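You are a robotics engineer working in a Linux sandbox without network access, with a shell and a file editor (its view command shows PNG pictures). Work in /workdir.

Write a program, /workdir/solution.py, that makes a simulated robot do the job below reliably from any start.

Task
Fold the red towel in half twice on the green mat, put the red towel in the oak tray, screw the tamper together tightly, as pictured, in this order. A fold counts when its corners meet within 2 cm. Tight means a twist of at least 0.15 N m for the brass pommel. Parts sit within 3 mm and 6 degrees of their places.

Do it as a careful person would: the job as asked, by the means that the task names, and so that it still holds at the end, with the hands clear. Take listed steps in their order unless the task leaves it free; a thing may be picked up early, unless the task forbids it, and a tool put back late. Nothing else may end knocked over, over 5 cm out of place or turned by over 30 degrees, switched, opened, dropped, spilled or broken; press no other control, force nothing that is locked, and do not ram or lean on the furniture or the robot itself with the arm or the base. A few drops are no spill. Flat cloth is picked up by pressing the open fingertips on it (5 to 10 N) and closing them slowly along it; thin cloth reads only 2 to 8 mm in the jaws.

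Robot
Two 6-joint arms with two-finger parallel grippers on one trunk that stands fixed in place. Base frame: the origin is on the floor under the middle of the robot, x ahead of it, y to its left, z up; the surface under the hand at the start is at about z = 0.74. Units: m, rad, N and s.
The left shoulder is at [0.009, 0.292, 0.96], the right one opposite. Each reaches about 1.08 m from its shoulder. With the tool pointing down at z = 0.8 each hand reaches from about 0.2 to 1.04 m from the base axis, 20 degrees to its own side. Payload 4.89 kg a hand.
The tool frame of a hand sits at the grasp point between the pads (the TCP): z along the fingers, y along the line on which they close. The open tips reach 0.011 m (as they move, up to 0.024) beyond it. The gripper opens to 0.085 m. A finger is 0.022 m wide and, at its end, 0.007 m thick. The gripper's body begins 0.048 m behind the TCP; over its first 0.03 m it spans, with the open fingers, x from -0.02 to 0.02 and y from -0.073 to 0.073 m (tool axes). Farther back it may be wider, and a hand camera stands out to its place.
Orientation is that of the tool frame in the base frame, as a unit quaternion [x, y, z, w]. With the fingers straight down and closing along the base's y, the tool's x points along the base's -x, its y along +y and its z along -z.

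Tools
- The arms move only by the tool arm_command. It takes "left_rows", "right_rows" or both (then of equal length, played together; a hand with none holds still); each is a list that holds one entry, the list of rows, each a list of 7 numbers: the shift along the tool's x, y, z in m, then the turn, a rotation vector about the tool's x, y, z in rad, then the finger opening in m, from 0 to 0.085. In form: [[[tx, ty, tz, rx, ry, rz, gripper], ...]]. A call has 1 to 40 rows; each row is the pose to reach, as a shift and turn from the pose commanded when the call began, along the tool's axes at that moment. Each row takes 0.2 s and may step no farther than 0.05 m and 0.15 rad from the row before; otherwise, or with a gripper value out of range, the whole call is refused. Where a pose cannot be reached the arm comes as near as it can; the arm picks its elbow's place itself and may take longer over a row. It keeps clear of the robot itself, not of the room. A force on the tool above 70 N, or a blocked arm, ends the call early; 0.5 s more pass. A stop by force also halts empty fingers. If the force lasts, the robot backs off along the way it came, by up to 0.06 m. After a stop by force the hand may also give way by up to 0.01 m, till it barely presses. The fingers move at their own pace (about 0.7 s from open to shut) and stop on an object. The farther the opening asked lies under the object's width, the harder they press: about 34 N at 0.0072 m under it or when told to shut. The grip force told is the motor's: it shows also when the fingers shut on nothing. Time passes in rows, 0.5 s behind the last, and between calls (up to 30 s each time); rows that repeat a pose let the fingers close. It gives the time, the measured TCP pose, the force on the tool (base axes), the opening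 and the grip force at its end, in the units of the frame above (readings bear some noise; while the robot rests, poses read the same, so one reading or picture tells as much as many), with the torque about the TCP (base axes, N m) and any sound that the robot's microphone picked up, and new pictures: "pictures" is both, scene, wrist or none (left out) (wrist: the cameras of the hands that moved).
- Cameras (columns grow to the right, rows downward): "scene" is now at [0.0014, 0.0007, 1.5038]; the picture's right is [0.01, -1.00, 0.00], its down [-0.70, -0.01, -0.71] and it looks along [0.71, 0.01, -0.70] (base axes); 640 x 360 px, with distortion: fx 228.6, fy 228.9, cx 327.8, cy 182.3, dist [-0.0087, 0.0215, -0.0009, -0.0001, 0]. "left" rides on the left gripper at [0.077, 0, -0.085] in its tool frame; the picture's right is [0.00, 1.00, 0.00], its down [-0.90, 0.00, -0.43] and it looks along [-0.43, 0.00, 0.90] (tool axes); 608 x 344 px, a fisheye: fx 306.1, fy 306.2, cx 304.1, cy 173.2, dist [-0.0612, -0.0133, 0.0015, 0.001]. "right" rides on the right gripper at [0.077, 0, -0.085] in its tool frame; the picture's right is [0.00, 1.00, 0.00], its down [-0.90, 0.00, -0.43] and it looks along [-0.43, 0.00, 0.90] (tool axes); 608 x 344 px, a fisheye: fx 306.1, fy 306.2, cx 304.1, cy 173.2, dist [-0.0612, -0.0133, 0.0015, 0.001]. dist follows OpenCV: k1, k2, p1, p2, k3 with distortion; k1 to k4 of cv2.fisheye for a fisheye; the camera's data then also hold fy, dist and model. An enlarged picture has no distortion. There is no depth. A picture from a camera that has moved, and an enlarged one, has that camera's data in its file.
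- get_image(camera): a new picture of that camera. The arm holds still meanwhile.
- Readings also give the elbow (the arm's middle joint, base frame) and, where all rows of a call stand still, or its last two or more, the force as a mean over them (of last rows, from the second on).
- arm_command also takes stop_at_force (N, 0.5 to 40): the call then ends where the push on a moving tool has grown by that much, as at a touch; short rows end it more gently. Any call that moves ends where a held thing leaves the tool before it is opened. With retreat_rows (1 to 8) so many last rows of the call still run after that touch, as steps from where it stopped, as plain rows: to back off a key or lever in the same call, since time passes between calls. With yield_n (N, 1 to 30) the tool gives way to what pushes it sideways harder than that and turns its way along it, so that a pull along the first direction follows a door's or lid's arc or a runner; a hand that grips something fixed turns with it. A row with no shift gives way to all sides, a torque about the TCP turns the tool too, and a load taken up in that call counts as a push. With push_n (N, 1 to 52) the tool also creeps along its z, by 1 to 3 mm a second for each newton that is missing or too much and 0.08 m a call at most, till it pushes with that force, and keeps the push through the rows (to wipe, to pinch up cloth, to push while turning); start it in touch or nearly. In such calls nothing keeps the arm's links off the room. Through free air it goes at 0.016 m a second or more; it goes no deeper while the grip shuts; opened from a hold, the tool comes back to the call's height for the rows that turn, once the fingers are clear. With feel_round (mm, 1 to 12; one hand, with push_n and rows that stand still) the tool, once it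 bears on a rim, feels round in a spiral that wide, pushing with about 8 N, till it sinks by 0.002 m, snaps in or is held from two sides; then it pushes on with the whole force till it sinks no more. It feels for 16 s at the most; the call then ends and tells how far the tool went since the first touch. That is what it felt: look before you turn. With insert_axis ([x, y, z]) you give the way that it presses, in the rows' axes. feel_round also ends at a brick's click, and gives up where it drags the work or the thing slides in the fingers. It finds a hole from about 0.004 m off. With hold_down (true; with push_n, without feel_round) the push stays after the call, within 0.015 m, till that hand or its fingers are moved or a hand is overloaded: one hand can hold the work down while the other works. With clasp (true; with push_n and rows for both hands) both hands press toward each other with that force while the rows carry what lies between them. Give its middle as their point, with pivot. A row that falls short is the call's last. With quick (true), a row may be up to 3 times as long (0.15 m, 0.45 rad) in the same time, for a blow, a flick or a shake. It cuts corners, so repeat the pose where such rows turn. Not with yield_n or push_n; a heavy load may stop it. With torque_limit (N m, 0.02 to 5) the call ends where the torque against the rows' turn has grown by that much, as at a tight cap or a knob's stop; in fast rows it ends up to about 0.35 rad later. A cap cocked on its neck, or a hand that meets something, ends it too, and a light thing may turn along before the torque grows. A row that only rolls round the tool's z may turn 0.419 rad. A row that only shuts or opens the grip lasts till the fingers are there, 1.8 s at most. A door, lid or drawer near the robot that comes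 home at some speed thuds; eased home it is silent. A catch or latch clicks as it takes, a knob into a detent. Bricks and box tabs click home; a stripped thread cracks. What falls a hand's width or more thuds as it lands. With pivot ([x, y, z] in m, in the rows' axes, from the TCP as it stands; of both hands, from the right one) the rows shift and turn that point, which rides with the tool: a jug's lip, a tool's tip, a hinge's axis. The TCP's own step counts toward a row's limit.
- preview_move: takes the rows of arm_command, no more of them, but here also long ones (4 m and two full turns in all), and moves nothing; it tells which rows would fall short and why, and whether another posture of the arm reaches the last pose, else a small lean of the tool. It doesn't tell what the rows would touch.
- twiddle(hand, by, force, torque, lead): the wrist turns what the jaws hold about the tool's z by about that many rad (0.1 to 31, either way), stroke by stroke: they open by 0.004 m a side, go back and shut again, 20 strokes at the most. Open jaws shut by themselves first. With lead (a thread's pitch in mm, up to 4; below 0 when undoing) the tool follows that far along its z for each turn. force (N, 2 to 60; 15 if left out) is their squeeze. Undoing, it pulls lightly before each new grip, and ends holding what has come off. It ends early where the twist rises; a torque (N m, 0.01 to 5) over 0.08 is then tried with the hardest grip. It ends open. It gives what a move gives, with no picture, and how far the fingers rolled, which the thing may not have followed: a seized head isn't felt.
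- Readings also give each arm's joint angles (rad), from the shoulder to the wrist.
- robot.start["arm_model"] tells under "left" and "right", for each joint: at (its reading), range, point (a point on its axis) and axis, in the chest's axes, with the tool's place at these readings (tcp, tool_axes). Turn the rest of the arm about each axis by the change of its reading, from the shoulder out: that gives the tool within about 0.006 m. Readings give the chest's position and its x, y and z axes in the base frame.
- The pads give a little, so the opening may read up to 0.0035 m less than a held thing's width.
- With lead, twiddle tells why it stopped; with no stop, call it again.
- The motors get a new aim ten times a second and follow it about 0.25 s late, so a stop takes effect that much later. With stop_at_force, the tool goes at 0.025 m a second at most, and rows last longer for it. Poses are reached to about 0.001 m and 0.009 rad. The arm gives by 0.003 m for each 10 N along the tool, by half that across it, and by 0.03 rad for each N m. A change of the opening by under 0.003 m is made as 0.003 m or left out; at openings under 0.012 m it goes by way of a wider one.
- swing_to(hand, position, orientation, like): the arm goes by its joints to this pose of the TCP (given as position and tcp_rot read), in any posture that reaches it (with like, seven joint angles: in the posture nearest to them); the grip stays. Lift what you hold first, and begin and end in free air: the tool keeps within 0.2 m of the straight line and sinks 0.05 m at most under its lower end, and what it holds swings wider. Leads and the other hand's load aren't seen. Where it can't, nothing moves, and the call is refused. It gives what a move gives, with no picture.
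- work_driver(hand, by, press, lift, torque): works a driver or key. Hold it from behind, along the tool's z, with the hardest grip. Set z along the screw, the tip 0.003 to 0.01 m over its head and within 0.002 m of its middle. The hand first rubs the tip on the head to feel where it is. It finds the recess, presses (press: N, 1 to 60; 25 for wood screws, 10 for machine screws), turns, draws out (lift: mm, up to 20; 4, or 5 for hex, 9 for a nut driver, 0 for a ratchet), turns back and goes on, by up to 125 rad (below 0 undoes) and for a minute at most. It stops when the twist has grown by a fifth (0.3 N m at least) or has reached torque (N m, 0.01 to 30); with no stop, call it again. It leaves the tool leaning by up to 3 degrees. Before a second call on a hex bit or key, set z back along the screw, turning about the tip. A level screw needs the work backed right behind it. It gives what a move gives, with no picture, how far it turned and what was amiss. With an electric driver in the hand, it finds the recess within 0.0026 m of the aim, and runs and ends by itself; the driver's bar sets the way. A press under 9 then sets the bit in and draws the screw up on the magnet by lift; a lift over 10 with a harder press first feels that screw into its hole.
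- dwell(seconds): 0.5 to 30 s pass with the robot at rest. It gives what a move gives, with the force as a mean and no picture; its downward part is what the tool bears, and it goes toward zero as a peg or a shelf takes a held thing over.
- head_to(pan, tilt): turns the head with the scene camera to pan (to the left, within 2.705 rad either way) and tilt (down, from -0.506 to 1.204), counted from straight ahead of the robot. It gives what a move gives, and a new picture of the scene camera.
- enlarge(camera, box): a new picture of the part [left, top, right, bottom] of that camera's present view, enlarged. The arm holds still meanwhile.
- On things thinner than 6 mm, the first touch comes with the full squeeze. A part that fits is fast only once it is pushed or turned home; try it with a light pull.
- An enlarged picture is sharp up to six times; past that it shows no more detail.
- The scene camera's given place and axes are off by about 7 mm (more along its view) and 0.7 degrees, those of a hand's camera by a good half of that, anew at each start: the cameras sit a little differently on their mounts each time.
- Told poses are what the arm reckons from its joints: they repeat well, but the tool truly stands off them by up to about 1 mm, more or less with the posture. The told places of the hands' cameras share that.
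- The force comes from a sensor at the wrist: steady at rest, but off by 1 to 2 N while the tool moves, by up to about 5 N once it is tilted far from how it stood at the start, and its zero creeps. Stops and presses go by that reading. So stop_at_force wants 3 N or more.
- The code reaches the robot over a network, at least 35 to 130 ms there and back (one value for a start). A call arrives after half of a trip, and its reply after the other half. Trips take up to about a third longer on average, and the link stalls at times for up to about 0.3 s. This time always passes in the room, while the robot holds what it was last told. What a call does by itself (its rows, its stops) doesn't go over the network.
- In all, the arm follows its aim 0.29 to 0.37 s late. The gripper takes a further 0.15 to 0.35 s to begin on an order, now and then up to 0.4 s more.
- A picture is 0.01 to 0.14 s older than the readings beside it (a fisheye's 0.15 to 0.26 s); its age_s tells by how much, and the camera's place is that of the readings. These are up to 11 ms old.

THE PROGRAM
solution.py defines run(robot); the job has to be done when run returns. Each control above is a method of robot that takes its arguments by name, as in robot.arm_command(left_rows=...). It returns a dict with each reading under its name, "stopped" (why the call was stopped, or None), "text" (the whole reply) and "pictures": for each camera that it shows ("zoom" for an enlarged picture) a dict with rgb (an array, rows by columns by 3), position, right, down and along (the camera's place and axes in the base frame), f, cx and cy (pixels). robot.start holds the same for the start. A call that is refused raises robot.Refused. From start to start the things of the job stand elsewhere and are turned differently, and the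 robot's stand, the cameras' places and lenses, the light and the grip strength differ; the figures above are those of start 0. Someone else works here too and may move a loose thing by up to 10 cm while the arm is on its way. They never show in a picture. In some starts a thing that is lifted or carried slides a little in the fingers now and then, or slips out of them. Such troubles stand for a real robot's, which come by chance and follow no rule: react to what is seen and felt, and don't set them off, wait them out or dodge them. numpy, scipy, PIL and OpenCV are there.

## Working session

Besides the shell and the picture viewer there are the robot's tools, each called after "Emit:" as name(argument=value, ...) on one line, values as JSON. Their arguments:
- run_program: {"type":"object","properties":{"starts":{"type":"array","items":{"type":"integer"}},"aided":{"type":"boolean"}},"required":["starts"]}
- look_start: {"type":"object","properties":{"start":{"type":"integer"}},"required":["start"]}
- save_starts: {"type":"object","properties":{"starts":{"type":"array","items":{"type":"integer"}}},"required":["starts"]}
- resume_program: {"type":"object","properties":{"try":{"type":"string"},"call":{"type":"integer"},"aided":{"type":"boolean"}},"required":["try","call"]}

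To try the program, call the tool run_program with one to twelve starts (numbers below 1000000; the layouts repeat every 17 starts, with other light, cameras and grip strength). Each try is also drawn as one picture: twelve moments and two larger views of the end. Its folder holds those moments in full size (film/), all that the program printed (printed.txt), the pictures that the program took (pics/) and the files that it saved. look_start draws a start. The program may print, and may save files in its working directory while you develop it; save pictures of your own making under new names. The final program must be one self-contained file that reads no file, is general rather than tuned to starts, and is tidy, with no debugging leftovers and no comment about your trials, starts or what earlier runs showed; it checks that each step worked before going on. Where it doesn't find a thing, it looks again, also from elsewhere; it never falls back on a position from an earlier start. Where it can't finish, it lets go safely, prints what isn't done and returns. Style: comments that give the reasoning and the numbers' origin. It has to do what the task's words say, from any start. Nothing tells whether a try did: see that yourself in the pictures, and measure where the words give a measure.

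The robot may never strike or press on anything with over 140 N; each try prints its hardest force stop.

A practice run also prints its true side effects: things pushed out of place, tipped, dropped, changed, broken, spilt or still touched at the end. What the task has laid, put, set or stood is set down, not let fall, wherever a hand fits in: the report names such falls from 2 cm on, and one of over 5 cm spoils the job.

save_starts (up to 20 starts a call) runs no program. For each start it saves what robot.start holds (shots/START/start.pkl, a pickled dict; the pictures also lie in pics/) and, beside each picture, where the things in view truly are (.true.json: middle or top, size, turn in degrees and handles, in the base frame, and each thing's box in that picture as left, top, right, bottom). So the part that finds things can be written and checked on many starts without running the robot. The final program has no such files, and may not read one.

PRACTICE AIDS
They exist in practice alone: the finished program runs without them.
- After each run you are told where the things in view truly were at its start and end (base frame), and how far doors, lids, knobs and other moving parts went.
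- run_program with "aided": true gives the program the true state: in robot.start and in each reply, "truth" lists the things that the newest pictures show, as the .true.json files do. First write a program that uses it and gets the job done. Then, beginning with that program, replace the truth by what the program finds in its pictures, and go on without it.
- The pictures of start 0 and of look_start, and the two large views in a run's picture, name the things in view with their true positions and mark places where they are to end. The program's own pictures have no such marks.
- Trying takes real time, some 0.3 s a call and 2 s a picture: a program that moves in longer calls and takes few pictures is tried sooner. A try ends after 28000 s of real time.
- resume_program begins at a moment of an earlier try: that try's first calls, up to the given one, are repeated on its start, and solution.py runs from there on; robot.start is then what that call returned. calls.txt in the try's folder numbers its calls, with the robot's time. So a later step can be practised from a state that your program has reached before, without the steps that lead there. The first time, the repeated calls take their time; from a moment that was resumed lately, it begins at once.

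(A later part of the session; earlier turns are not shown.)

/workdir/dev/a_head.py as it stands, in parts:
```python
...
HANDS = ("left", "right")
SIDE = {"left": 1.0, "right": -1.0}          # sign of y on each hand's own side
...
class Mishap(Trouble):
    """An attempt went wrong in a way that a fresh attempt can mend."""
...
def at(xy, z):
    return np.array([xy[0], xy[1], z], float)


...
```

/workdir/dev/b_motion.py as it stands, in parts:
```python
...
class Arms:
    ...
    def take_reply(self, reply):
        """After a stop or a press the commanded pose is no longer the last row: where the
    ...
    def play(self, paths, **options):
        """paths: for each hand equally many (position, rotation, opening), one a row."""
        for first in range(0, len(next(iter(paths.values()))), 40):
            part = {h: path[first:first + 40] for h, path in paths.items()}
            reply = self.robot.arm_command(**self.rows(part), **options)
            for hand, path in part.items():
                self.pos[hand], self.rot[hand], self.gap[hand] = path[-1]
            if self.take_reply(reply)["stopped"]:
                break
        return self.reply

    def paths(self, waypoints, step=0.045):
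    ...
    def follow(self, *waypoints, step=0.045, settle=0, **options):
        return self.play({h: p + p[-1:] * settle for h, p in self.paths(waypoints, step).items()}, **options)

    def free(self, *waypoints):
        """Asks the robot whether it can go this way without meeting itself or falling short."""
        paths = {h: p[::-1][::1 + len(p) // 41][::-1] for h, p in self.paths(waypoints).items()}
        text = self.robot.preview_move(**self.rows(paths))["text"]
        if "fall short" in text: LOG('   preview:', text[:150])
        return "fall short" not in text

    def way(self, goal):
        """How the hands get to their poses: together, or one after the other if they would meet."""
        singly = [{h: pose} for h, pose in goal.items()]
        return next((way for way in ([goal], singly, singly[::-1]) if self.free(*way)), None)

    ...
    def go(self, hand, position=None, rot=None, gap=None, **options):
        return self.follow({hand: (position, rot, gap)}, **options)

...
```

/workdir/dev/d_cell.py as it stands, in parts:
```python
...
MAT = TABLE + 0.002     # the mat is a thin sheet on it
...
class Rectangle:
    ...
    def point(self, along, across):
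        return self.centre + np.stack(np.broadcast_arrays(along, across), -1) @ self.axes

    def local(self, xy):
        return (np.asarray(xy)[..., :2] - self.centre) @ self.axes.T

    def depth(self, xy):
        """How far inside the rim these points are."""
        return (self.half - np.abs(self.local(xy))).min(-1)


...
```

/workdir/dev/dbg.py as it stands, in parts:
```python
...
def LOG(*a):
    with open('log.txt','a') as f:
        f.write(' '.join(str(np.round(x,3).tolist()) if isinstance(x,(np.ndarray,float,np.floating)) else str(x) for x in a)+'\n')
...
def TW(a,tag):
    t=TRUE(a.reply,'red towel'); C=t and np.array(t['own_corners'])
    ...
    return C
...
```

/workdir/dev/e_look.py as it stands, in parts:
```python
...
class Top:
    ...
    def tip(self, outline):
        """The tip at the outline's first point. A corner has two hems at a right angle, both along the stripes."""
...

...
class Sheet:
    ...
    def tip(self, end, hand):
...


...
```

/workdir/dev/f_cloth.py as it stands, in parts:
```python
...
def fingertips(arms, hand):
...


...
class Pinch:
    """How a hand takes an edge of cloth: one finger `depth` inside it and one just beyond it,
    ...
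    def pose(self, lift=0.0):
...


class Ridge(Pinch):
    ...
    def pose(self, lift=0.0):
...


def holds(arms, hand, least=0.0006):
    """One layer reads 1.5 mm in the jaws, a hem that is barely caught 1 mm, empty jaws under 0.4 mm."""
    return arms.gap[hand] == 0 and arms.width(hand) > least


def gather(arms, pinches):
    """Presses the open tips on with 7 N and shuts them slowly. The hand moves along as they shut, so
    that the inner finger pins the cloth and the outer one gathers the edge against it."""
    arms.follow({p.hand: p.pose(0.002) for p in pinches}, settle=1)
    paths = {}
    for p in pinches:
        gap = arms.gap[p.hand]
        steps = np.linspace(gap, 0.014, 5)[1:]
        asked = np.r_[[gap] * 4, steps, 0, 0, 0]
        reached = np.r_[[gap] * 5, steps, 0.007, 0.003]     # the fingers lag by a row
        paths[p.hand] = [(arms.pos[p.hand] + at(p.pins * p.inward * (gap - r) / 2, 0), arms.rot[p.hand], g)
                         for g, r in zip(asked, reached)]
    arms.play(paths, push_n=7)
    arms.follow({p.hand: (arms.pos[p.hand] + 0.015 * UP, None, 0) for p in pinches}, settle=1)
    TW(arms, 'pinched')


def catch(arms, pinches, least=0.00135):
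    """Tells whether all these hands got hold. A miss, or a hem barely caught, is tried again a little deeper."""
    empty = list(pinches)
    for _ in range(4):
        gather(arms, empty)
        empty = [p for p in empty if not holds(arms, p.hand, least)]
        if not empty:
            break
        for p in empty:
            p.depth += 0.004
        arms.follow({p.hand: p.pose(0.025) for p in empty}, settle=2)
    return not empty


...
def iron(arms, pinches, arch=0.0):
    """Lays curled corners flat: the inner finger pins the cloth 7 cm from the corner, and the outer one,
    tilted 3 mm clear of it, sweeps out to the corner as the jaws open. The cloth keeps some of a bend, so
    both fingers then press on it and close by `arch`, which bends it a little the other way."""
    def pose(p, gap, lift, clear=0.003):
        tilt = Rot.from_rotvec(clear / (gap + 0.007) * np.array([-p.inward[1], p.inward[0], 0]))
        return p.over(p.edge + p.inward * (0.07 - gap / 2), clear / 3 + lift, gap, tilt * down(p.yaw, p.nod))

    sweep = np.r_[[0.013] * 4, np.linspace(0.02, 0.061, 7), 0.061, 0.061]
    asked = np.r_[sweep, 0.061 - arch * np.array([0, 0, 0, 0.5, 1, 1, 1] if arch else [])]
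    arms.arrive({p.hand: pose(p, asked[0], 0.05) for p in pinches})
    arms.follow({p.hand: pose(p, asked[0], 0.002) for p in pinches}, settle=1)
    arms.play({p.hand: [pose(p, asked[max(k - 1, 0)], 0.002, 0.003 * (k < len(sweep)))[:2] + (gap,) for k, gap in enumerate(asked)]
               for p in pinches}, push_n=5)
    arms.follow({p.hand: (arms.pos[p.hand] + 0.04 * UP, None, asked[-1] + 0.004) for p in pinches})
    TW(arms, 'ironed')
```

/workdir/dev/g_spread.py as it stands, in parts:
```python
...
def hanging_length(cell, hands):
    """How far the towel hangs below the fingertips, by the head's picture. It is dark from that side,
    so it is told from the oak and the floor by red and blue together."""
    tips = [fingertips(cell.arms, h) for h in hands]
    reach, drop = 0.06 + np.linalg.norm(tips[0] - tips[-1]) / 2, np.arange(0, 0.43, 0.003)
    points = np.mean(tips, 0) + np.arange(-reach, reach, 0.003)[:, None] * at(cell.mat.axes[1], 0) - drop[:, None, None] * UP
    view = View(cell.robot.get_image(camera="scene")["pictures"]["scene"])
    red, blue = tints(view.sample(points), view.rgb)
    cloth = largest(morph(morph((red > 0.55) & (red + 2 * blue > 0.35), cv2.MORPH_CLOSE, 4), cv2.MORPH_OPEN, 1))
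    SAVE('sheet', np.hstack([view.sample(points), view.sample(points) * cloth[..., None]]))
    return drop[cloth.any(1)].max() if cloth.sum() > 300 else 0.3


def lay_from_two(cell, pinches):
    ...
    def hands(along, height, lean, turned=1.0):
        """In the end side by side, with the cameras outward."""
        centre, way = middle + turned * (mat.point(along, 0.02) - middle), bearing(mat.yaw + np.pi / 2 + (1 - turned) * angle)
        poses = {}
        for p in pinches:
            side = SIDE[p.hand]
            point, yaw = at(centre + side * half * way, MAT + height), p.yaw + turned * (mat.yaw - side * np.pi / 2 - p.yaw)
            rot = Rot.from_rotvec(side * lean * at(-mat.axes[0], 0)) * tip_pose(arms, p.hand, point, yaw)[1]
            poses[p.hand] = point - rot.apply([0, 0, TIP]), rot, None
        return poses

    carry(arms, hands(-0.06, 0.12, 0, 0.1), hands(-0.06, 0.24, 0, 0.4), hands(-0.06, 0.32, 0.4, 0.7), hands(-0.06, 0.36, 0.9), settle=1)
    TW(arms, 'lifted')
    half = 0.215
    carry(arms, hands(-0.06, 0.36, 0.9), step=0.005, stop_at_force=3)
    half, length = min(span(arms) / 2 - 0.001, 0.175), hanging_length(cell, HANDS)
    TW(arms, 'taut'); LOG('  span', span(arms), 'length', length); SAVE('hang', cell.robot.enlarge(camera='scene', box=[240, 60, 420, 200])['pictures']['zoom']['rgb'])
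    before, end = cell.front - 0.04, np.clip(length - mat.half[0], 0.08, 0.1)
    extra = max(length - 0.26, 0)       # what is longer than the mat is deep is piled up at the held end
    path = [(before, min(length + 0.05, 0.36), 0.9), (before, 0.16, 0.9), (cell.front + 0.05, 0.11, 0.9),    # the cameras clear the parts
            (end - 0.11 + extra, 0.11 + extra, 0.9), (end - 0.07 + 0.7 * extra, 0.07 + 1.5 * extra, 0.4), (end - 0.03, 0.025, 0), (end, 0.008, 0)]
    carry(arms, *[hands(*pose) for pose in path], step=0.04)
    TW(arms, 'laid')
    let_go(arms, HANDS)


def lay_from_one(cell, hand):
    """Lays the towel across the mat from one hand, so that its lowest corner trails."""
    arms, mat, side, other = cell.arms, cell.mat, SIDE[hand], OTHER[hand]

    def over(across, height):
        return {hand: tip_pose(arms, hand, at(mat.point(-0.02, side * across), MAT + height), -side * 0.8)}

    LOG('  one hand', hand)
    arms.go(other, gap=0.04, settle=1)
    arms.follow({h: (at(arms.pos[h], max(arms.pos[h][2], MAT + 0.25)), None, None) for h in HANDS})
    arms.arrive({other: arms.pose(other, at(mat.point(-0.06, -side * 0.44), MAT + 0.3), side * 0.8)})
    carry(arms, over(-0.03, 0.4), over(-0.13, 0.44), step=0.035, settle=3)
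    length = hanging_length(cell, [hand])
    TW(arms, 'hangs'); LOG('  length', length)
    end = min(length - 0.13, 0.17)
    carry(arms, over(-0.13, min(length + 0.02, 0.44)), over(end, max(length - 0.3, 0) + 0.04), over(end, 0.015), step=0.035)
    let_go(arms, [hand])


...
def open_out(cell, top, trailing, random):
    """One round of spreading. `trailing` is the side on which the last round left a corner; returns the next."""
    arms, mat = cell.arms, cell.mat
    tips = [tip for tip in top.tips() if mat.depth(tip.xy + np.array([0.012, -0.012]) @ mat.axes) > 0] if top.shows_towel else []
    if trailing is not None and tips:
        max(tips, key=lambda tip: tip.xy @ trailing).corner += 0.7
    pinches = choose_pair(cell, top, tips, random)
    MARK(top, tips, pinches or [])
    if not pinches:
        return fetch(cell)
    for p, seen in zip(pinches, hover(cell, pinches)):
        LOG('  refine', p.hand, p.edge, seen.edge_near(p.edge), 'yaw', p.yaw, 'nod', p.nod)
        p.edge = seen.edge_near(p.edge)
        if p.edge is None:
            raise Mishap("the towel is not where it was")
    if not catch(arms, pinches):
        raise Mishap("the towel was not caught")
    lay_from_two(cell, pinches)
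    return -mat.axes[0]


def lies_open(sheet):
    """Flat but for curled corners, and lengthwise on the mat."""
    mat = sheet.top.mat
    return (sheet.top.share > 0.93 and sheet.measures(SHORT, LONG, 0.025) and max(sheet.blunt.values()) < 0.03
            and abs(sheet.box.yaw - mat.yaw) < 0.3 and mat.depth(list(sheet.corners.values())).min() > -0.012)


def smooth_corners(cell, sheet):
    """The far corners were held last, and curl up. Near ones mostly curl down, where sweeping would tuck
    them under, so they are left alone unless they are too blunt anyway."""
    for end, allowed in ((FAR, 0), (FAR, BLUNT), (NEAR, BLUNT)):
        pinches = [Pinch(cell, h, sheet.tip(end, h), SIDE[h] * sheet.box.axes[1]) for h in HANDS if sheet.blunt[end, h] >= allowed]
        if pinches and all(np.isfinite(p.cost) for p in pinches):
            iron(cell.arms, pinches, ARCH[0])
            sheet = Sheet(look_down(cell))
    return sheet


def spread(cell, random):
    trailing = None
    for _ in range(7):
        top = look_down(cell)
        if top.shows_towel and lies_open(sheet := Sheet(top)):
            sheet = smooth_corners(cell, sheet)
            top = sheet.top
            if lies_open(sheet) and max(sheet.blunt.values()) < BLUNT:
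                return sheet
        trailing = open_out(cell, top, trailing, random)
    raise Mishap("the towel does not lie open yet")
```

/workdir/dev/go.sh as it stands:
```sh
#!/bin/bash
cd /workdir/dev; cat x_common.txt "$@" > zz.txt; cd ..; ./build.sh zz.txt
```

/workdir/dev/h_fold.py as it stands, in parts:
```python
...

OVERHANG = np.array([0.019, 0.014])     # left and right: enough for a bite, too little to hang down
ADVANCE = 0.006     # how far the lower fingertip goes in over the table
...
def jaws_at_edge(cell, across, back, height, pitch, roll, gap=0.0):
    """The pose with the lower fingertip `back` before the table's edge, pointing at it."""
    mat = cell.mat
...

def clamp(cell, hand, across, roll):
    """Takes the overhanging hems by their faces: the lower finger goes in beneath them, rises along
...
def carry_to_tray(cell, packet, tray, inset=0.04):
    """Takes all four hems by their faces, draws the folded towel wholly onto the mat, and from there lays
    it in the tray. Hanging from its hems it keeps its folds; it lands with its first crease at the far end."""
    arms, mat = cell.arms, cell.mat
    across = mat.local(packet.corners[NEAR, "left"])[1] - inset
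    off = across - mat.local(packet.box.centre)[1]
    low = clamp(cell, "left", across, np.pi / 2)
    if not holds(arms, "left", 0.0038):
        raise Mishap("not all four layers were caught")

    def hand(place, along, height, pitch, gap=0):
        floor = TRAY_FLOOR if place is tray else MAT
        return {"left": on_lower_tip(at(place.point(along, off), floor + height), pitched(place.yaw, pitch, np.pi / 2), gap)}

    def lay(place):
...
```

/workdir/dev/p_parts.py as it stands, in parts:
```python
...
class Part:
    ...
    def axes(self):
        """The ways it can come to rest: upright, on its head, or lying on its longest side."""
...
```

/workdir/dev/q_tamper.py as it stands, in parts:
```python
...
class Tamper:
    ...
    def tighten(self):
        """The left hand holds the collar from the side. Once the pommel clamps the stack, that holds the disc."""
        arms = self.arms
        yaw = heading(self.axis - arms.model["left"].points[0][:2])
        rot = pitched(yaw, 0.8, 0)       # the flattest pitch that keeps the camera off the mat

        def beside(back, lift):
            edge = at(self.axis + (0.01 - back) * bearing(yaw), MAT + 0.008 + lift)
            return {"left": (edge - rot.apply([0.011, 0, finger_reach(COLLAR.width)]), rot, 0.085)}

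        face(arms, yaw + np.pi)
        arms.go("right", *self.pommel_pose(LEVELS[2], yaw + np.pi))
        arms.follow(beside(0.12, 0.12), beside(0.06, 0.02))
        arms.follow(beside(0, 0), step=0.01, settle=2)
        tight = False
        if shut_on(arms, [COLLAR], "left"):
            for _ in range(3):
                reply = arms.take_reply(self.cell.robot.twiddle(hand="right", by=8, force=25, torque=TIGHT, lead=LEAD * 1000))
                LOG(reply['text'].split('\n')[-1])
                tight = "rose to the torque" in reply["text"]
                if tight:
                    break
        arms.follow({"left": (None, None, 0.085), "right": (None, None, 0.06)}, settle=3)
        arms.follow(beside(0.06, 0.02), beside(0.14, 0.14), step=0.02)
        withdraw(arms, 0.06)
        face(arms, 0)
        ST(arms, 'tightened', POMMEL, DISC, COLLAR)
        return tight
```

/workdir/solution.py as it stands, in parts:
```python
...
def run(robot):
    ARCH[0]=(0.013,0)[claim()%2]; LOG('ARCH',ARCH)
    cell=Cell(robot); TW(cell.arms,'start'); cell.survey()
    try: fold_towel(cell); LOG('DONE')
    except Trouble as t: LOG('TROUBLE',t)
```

View /workdir/m.png

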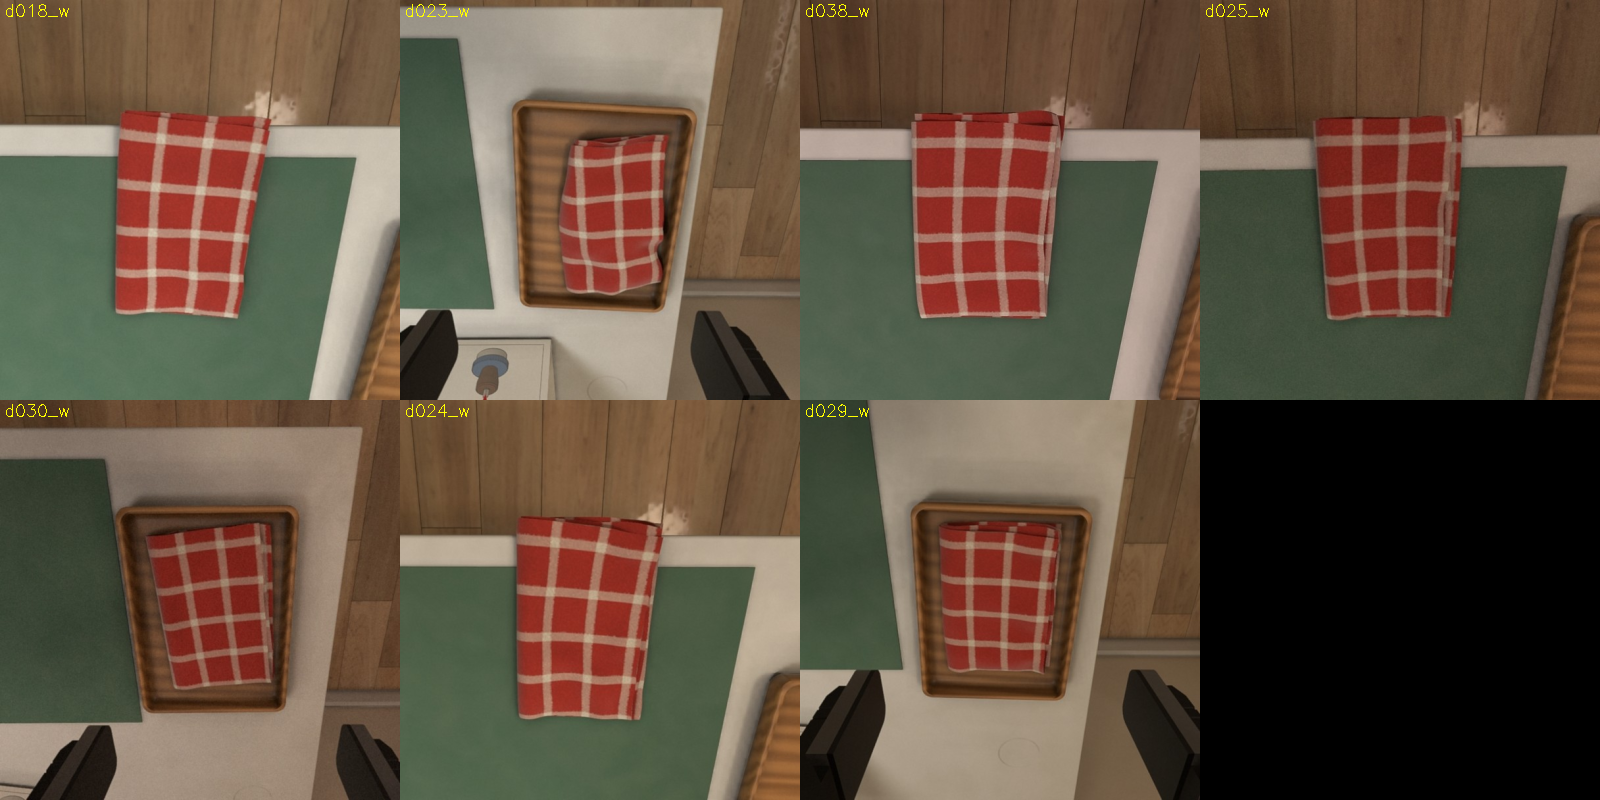

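```bash
cd /workdir; sed -n '48,84p' runs/063_start10/log.txt | cut -c1-200; cat runs/063_start10/printed.txt; awk '$2>160 && $2<250' runs/063_start10/calls.txt | tr '\n' ';' | sed 's/arm_command/A/g; s/preview_move/P/g; s/get_image/I/g'
```

```text
  pair [0.724, 0.172] [0.738, -0.163] 0.829 1.0 hem 1.0 cost -0.975 [-2.1, 2.31]
  refine left [0.724, 0.172] [0.723, 0.167] yaw -2.097 nod 0.0
  refine right [0.738, -0.163] [0.739, -0.163] yaw 2.312 nod 0.0
[137s] pinched [[962,191,743],[937,-139,757],[759,-141,754],[755,159,772]] 0.91 [211,178,331,301,389,350] w 2.7 1.6 
[140s] lifted [[780,198,879],[824,-121,911],[786,-119,1104],[786,191,1104]] 0.12 [225,197,324,310,389,369] w 2.7 1.6 
[142s] taut [[792,200,878],[809,-126,908],[786,-127,1104],[785,198,1105]] 0.08 [227,197,328,325,398,380] w 2.7 1.6 STOP stopped in row 4 (left hand): the force on the tool changed by as much as was as
  span 0.308 length 0.225
[147s] laid [[722,231,747],[700,-120,743],[924,-126,750],[926,186,768]] 0.95 [210,224,352,313,410,381] w 2.7 1.6 
[152s] look [[722,231,747],[700,-120,743],[929,-130,759],[954,197,743]] 0.98 [235,230,352,328,416,406] w 84.8 40.8 
  sheet 0.989 box [251, 358] -0.07 d [240, 243] w [359, 355] [720, 232] 5 [699, -125] 4 [960, 212] 14 [942, -142] 6
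  pair [0.726, 0.229] [0.701, -0.12] 1.0 1.7 hem 1.0 cost -0.941 [-2.48, 2.27]
  refine left [0.726, 0.229] [0.724, 0.229] yaw -2.476 nod 0.0
  refine right [0.701, -0.12] [0.7, -0.118] yaw 2.275 nod 0.0
[164s] pinched [[726,219,756],[725,-100,754],[929,-131,759],[953,197,743]] 0.96 [228,206,319,329,405,375] w 0.0 1.9 
[176s] pinched [[724,229,744],[725,-100,755],[929,-131,759],[953,197,743]] 0.96 [231,206,329,329,415,375] w 0.0 1.9 STOP stopped in row 2 (left hand): the held thing left the tool; the commanded pose 
[182s] pinched [[754,201,764],[725,-100,755],[929,-131,759],[952,197,743]] 0.94 [199,206,303,329,375,374] w 1.9 1.9 
[186s] lifted [[788,186,1101],[788,-121,1101],[792,-137,881],[802,193,891]] 0.15 [211,221,307,330,391,378] w 1.6 1.9 
[188s] taut [[787,200,1101],[787,-136,1101],[798,-140,881],[798,188,888]] 0.07 [214,220,336,328,405,388] w 1.6 1.9 STOP stopped in row 6 (right hand): the force on the tool changed by as much as was a
  span 0.325 length 0.231
[193s] laid [[925,193,757],[923,-138,748],[708,-166,743],[710,169,762]] 0.97 [216,217,331,336,420,374] w 1.6 1.9 
[199s] look [[941,195,743],[938,-144,755],[708,-166,743],[710,169,762]] 0.99 [233,231,339,336,430,387] w 85.3 40.0 
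  sheet 1.006 box [251, 362] 0.03 d [243, 251] w [357, 360] [700, 188] 14 [705, -169] 5 [944, 197] 4 [957, -162] 15
[210s] ironed [[937,191,743],[945,-146,755],[711,-166,743],[711,169,762]] 0.99 [228,235,337,336,423,392] w 52.4 52.4 
[212s] look [[937,191,743],[945,-146,755],[711,-166,743],[711,169,762]] 0.99 [228,235,337,336,423,392] w 85.3 40.5 
  sheet 1.003 box [251, 362] 0.04 d [242, 250] w [358, 354] [700, 187] 15 [707, -170] 5 [942, 194] 7 [958, -159] 9
[225s] ironed [[937,192,743],[944,-146,755],[711,-166,743],[704,176,748]] 0.99 [234,234,338,342,423,402] w 52.1 40.5 
[229s] look [[937,192,743],[944,-146,755],[711,-166,743],[704,176,748]] 0.99 [234,234,338,342,423,402] w 85.3 40.5 
  sheet 1.0 box [250, 365] 0.04 d [236, 251] w [354, 353] [705, 185] 8 [707, -169] 5 [942, 194] 5 [958, -158] 10
  ridges [(0.04, 0.28), (0.04, 0.21)]
[243s] pinched [[940,178,743],[946,-133,755],[711,-155,743],[704,161,759]] 0.91 [237,236,311,316,404,381] w 1.9 1.9 
  free True
[249s] taut [[694,128,803],[729,115,813],[702,-110,808],[703,-105,807]] 0.08 [233,227,39,5,238,222] w 1.9 1.9 STOP stopped in row 4 (right hand): the force on the tool changed by as much as was asked;
[254s] on mat [[726,128,754],[729,127,743],[733,-117,746],[733,-106,759]] 0.48 [234,244,11,17,245,234] w 1.9 2.4 
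  lengths [0.162, 0.162]
[261s] laid [[653,125,740],[664,117,730],[668,-121,744],[666,-110,757]] 0.48 [236,238,17,17,246,229] w 1.9 2.4 
[267s] look [[653,125,739],[664,117,730],[668,-121,744],[665,-110,757]] 0.5 [236,238,16,17,247,229] w 84.8 40.5 
  sheet 0.513 box [184, 255] 0.03 d [179, 180] w [254, 247] [652, 128] 8 [659, -125] 17 [831, 134] 0 [839, -113] 0
91 162.8 s A;92 163.8 s A;93 165.1 s A;94 167.1 s A;95 174.8 s A;96 175.7 s A;97 177.0 s A;98 178.0 s A;99 181.1 s A;100 182.2 s A;101 185.9 s A;102 187.6 s A;103 187.6 s I;104 187.6 s enlarge;105 193.1 s A;106 194.6 s A;107 195.7 s A;108 195.7 s P;109 198.8 s A;110 198.8 s I;111 199.0 s P;112 201.1 s A;113 202.3 s A;114 208.5 s A;115 210.0 s A;116 210.0 s P;117 212.5 s A;118 212.6 s I;119 212.7 s P;120 216.6 s A;121 217.8 s A;122 223.3 s A;123 224.8 s A;124 224.9 s P;125 228.9 s A;126 229.0 s I;127 229.1 s P;128 231.8 s A;129 233.2 s A;130 241.3 s A;131 243.0 s A;132 243.1 s P;133 247.8 s A;134 249.1 s A;
```

View /workdir/runs/063_start10/film.png

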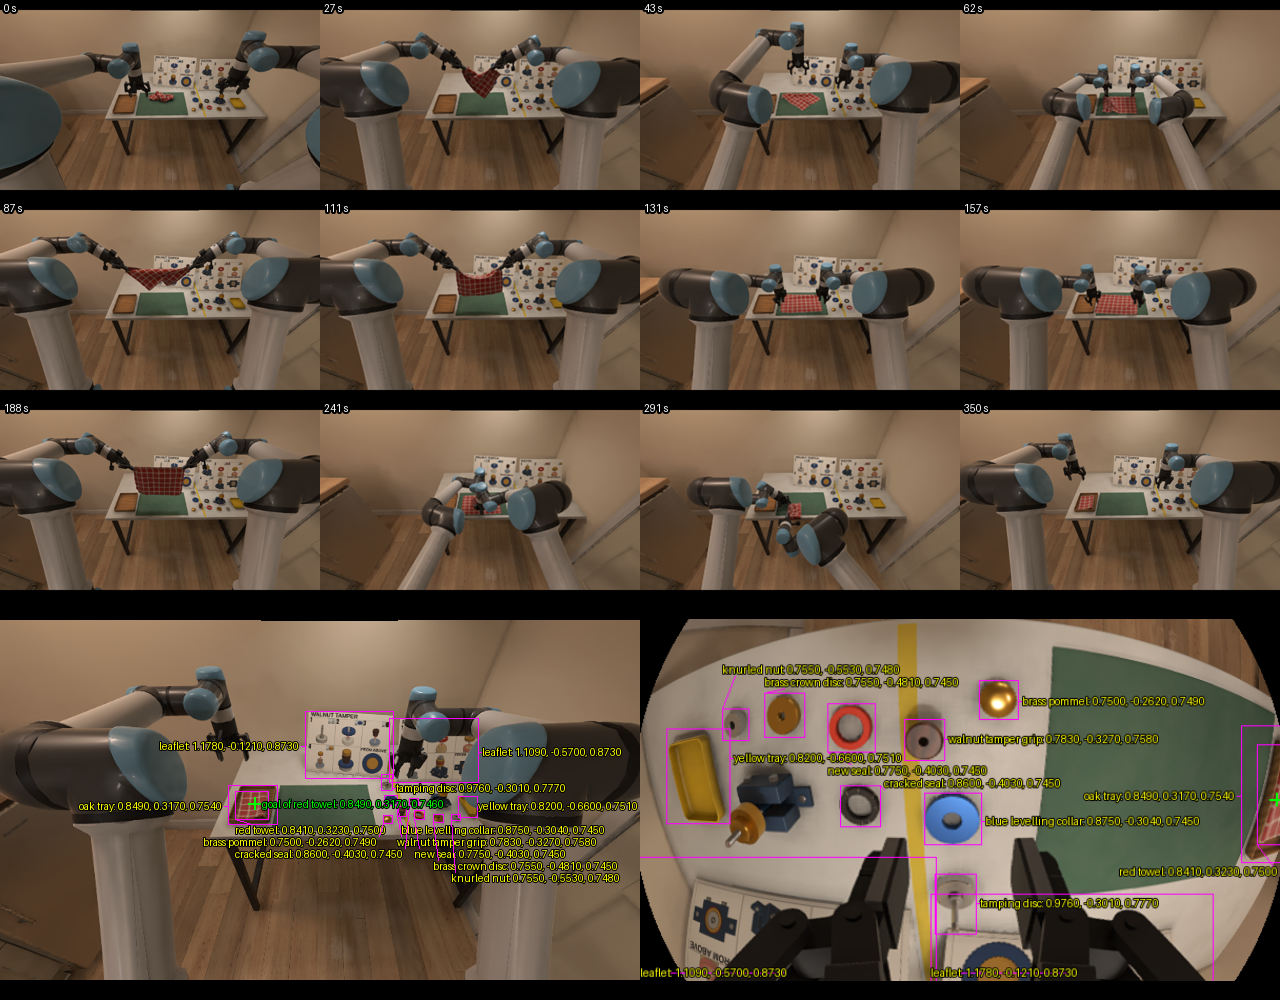

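```bash
cd /workdir; for r in 061_start1 061_start2 061_start8 061_start114 063_start0 063_start6 063_start11 063_start10; do echo $r; grep -B3 -m1 ridges runs/$r/log.txt | grep -E "look" | cut -c1-130;  grep -m1 "on mat" runs/$r/log.txt | cut -c1-130; done; grep -E "ironed|sheet (0.9|1.0)" runs/063_start7/log.txt | cut -c1-170;  grep -B3 -m1 ironed runs/063_start7/log.txt | cut -c1-170
```

```text
061_start1
[142s] look [[711,195,744],[708,-156,743],[952,-151,746],[945,190,758]] 0.99 [234,244,351,341,422,420] w 84.8 40.3 
[169s] on mat [[726,-107,757],[728,-104,754],[732,142,743],[729,129,761]] 0.49 [236,246,5,22,249,233] w 2.1 2.3 
061_start2
[145s] look [[712,219,747],[699,-135,744],[938,-145,750],[945,195,763]] 0.99 [235,239,354,340,428,412] w 85.3 40.0 
[172s] on mat [[725,-110,746],[726,-104,743],[730,143,743],[734,124,765]] 0.49 [235,247,7,29,253,229] w 2.0 2.0 
061_start8
[126s] look [[616,204,743],[611,-148,749],[855,-146,751],[846,194,762]] 1.0 [231,244,352,340,424,415] w 85.1 40.3 
[152s] on mat [[624,-101,744],[624,-100,743],[625,147,743],[636,131,765]] 0.49 [233,247,1,29,248,232] w 3.0 2.2 
061_start114
[190s] look [[627,162,743],[627,-191,743],[870,-182,743],[860,138,762]] 0.94 [235,243,353,321,421,404] w 84.8 40.0 
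[218s] on mat [[622,-157,743],[620,-150,743],[628,97,747],[630,77,764]] 0.48 [235,247,7,26,254,228] w 2.0 2.9 
063_start0
[356s] look [[897,135,750],[897,-206,744],[661,-219,743],[657,132,743]] 0.99 [240,236,341,351,426,415] w 85.0 39.8 
[382s] on mat [[675,85,754],[697,81,752],[677,-157,743],[672,-149,743]] 0.48 [234,239,22,9,242,232] w 1.6 2.3 
063_start6
[146s] look [[710,195,743],[710,-152,743],[955,-153,745],[949,190,746]] 0.98 [239,245,347,343,426,417] w 84.7 40.5 
[175s] on mat [[720,-111,744],[728,-106,746],[730,139,743],[726,129,748]] 0.47 [240,245,10,12,250,235] w 2.0 3.3 
063_start11
[197s] look [[661,148,743],[657,-198,756],[900,-207,743],[895,132,761]] 0.99 [235,244,346,340,428,407] w 85.1 40.0 
[219s] on mat [[674,-156,750],[676,-155,747],[687,93,743],[689,78,762]] 0.49 [235,248,4,24,249,234] w 1.9 2.4 
063_start10
[229s] look [[937,192,743],[944,-146,755],[711,-166,743],[704,176,748]] 0.99 [234,234,338,342,423,402] w 85.3 40.5 
[254s] on mat [[726,128,754],[729,127,743],[733,-117,746],[733,-106,759]] 0.48 [234,244,11,17,245,234] w 1.9 2.4 
  sheet 0.949 box [252, 362] -0.0 d [223, 240] w [361, 336] [634, 201] 7 [631, -160] 2 [857, 201] 2 [870, -134] 6
[360s] ironed [[645,-162,743],[645,186,755],[868,204,743],[879,-139,776]] 0.96 [237,224,348,345,429,401] w 65.2 65.2 
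  sheet 1.006 box [255, 362] 0.06 d [240, 243] w [360, 347] [630, 194] 7 [644, -165] 2 [871, 195] 2 [887, -150] 13
[372s] ironed [[663,-179,743],[649,167,756],[883,187,743],[894,-157,774]] 0.98 [234,235,347,346,427,407] w 85.2 65.6 
  sheet 0.918 box [247, 362] -0.08 d [237, 201] w [344, 350] [655, 174] 8 [661, -170] 0 [891, 145] 1 [860, -203] 17
[345s] laid [[632,-158,743],[647,191,755],[827,155,773],[825,-115,773]] 0.85 [200,184,350,270,370,354] w 2.8 2.4 
[351s] look [[632,-156,743],[647,191,755],[855,168,781],[864,-130,746]] 0.91 [233,211,348,300,395,388] w 85.2 40.4 
  sheet 0.949 box [252, 362] -0.0 d [223, 240] w [361, 336] [634, 201] 7 [631, -160] 2 [857, 201] 2 [870, -134] 6
[360s] ironed [[645,-162,743],[645,186,755],[868,204,743],[879,-139,776]] 0.96 [237,224,348,345,429,401] w 65.2 65.2 
```

```bash
cd /workdir/dev; python3 - <<'E'
s=open('b_motion.py').read()
s=s.replace('''            if self.take_reply(reply)["stopped"]:
                break
''','''            if self.take_reply(reply)["stopped"]:
                if 'as was asked' not in reply['stopped'] and 'left the tool' not in reply['stopped']: LOG('HARDSTOP', reply['clock'], reply['stopped'][:150])
                break
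''')
open('b_motion.py','w').write(s)

s=open('f_cloth.py').read()
s=s.replace('''    arms.follow({p.hand: p.pose(0.002) for p in pinches}, settle=1)
    paths = {}
''','''    touch_down(arms, lambda p, lift: p.pose(lift), pinches)
    paths = {}
''')
s=s.replace('''def gather(arms, pinches):''','''def touch_down(arms, pose, pinches):
    """Brings the fingertips onto the cloth, gently enough to feel a part or the tray's rim in their way."""
    arms.follow({p.hand: pose(p, 0.032) for p in pinches}, settle=1)
    if arms.follow({p.hand: pose(p, 0.002) for p in pinches}, step=0.005, settle=1, stop_at_force=8)["stopped"]:
        LOG('  touched', [arms.pos[p.hand][2] - pose(p, 0)[0][2] for p in pinches])
        if max(arms.pos[p.hand][2] - pose(p, 0)[0][2] for p in pinches) > 0.016:
            raise Mishap("a finger met something beside the towel")


def gather(arms, pinches):''')
s=s.replace('''        arms.follow({p.hand: p.pose(0.025) for p in empty}, settle=2)
''','')
s=s.replace('''    arms.follow({p.hand: pose(p, asked[0], 0.002) for p in pinches}, settle=1)
''','''    touch_down(arms, lambda p, lift: pose(p, asked[0], lift), pinches)
''')
s=s.replace('''def holds(arms''','''def is_clear(mat, xy):
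    """Whether a finger fits beside this point: parts may touch the mat's right rim, the tray stands 19 mm
    from its left one, and the cards 40 mm behind it."""
    along, across = mat.local(xy)
    return -0.012 < along + mat.half[0] and along < mat.half[0] - 0.008 and 0.012 - mat.half[1] < across < mat.half[1] - 0.004


def holds(arms''')
open('f_cloth.py','w').write(s)

s=open('g_spread.py').read()
s=s.replace("mat.point(along, 0.02) - middle","mat.point(along, 0.01) - middle")
s=s.replace('''    before, end = cell.front - 0.04, np.clip(length - mat.half[0], 0.08, 0.1)
''','''    front, end = cell.front, np.clip(length - mat.half[0], 0.08, 0.1)
''')
s=s.replace('''    path = [(before, min(length + 0.05, 0.36), 0.9), (before, 0.16, 0.9), (cell.front + 0.05, 0.11, 0.9),    # the cameras clear the parts
''','''    path = [(front - 0.13, min(length + 0.05, 0.36), 0.9), (front - 0.13, 0.05, 0.9),      # creased flaps get below the edge,
            (front - 0.04, 0.05, 0.9), (front - 0.02, 0.11, 0.9),                          # which then combs them out
''')
s=s.replace('''    arms.go(other, gap=0.04, settle=1)
    arms.follow({h: (at(arms.pos[h], max(arms.pos[h][2], MAT + 0.25)), None, None) for h in HANDS})
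''','''    raised = {h: at(arms.pos[h], max(arms.pos[h][2], MAT + 0.25)) for h in HANDS}
    ahead = at(max(-0.06 - mat.local(fingertips(arms, hand))[0], 0) * mat.axes[0], 0)       # first of all, over the table
    arms.follow(*[{h: (raised[h] + k * ahead, None, 0.04 * (h == other)) for h in HANDS} for k in (0, 1)])
''')
s=s.replace("if mat.depth(tip.xy + np.array([0.012, -0.012]) @ mat.axes) > 0]","if is_clear(mat, tip.xy)]")
s=s.replace("mat.depth(list(sheet.corners.values())).min() > -0.012)","mat.depth(list(sheet.corners.values())).min() > -0.02)")
s=s.replace('''        pinches = [Pinch(cell, h, sheet.tip(end, h), SIDE[h] * sheet.box.axes[1]) for h in HANDS if sheet.blunt[end, h] >= allowed]
''','''        pinches = [Pinch(cell, h, sheet.tip(end, h), SIDE[h] * sheet.box.axes[1]) for h in HANDS
                   if sheet.blunt[end, h] >= allowed and is_clear(cell.mat, sheet.corners[end, h])]
''')
s=s.replace("for _ in range(7):","for _ in range(8):")
open('g_spread.py','w').write(s)

s=open('h_fold.py').read()
s=s.replace("OVERHANG = np.array([0.019, 0.014])","OVERHANG = np.array([0.024, 0.019])")
old=s[s.index('    low = clamp(cell, "left", across, np.pi / 2)'):s.index('    def hand(place, along')]
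s=s.replace(old,'''    for _ in range(3):
        low = clamp(cell, "left", across, np.pi / 2)
        arms.go("left", *jaws_at_edge(cell, across, -ADVANCE, 0.022, low, np.pi / 2), step=0.008, settle=2)
        TW(arms, 'raised')
        if holds(arms, "left", 0.0038):     # four layers read 4.0 mm or more, three 3.5 mm
            break
        arms.follow(*[{"left": jaws_at_edge(cell, across, back, 0.007, low, np.pi / 2, gap)}        # draws the hems farther out
                      for back, gap in ((-ADVANCE, 0), (0.003, 0))], step=0.005, settle=1)
        arms.go("left", gap=0.025, settle=2)
        arms.go("left", *jaws_at_edge(cell, across, 0.06, 0.007, low, np.pi / 2, 0.025), step=0.02)
        TW(arms, 'drawn out')
    else:
        raise Mishap("not all four layers were caught")

''')
open('h_fold.py','w').write(s)
E
sed -i 's/(0.013,0)\[/(0.018,0)[/' exp14.txt; rm -rf claims/*; ./go.sh exp14.txt; grep -n "def fetch" -A24 g_spread.py | tail -9
```

```text
120-    arms.arrive({hand: ridge.pose(0.07)})
121-    arms.go(hand, *ridge.pose(), step=0.005, stop_at_force=6)
122-    ridge.floor += arms.pos[hand][2] - ridge.pose()[0][2]
123-    if not catch(arms, [ridge]):
124-        raise Mishap("the towel was not caught")
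125-    lay_from_one(cell, hand)
126-    return -SIDE[hand] * mat.axes[1]
127-
128-
```

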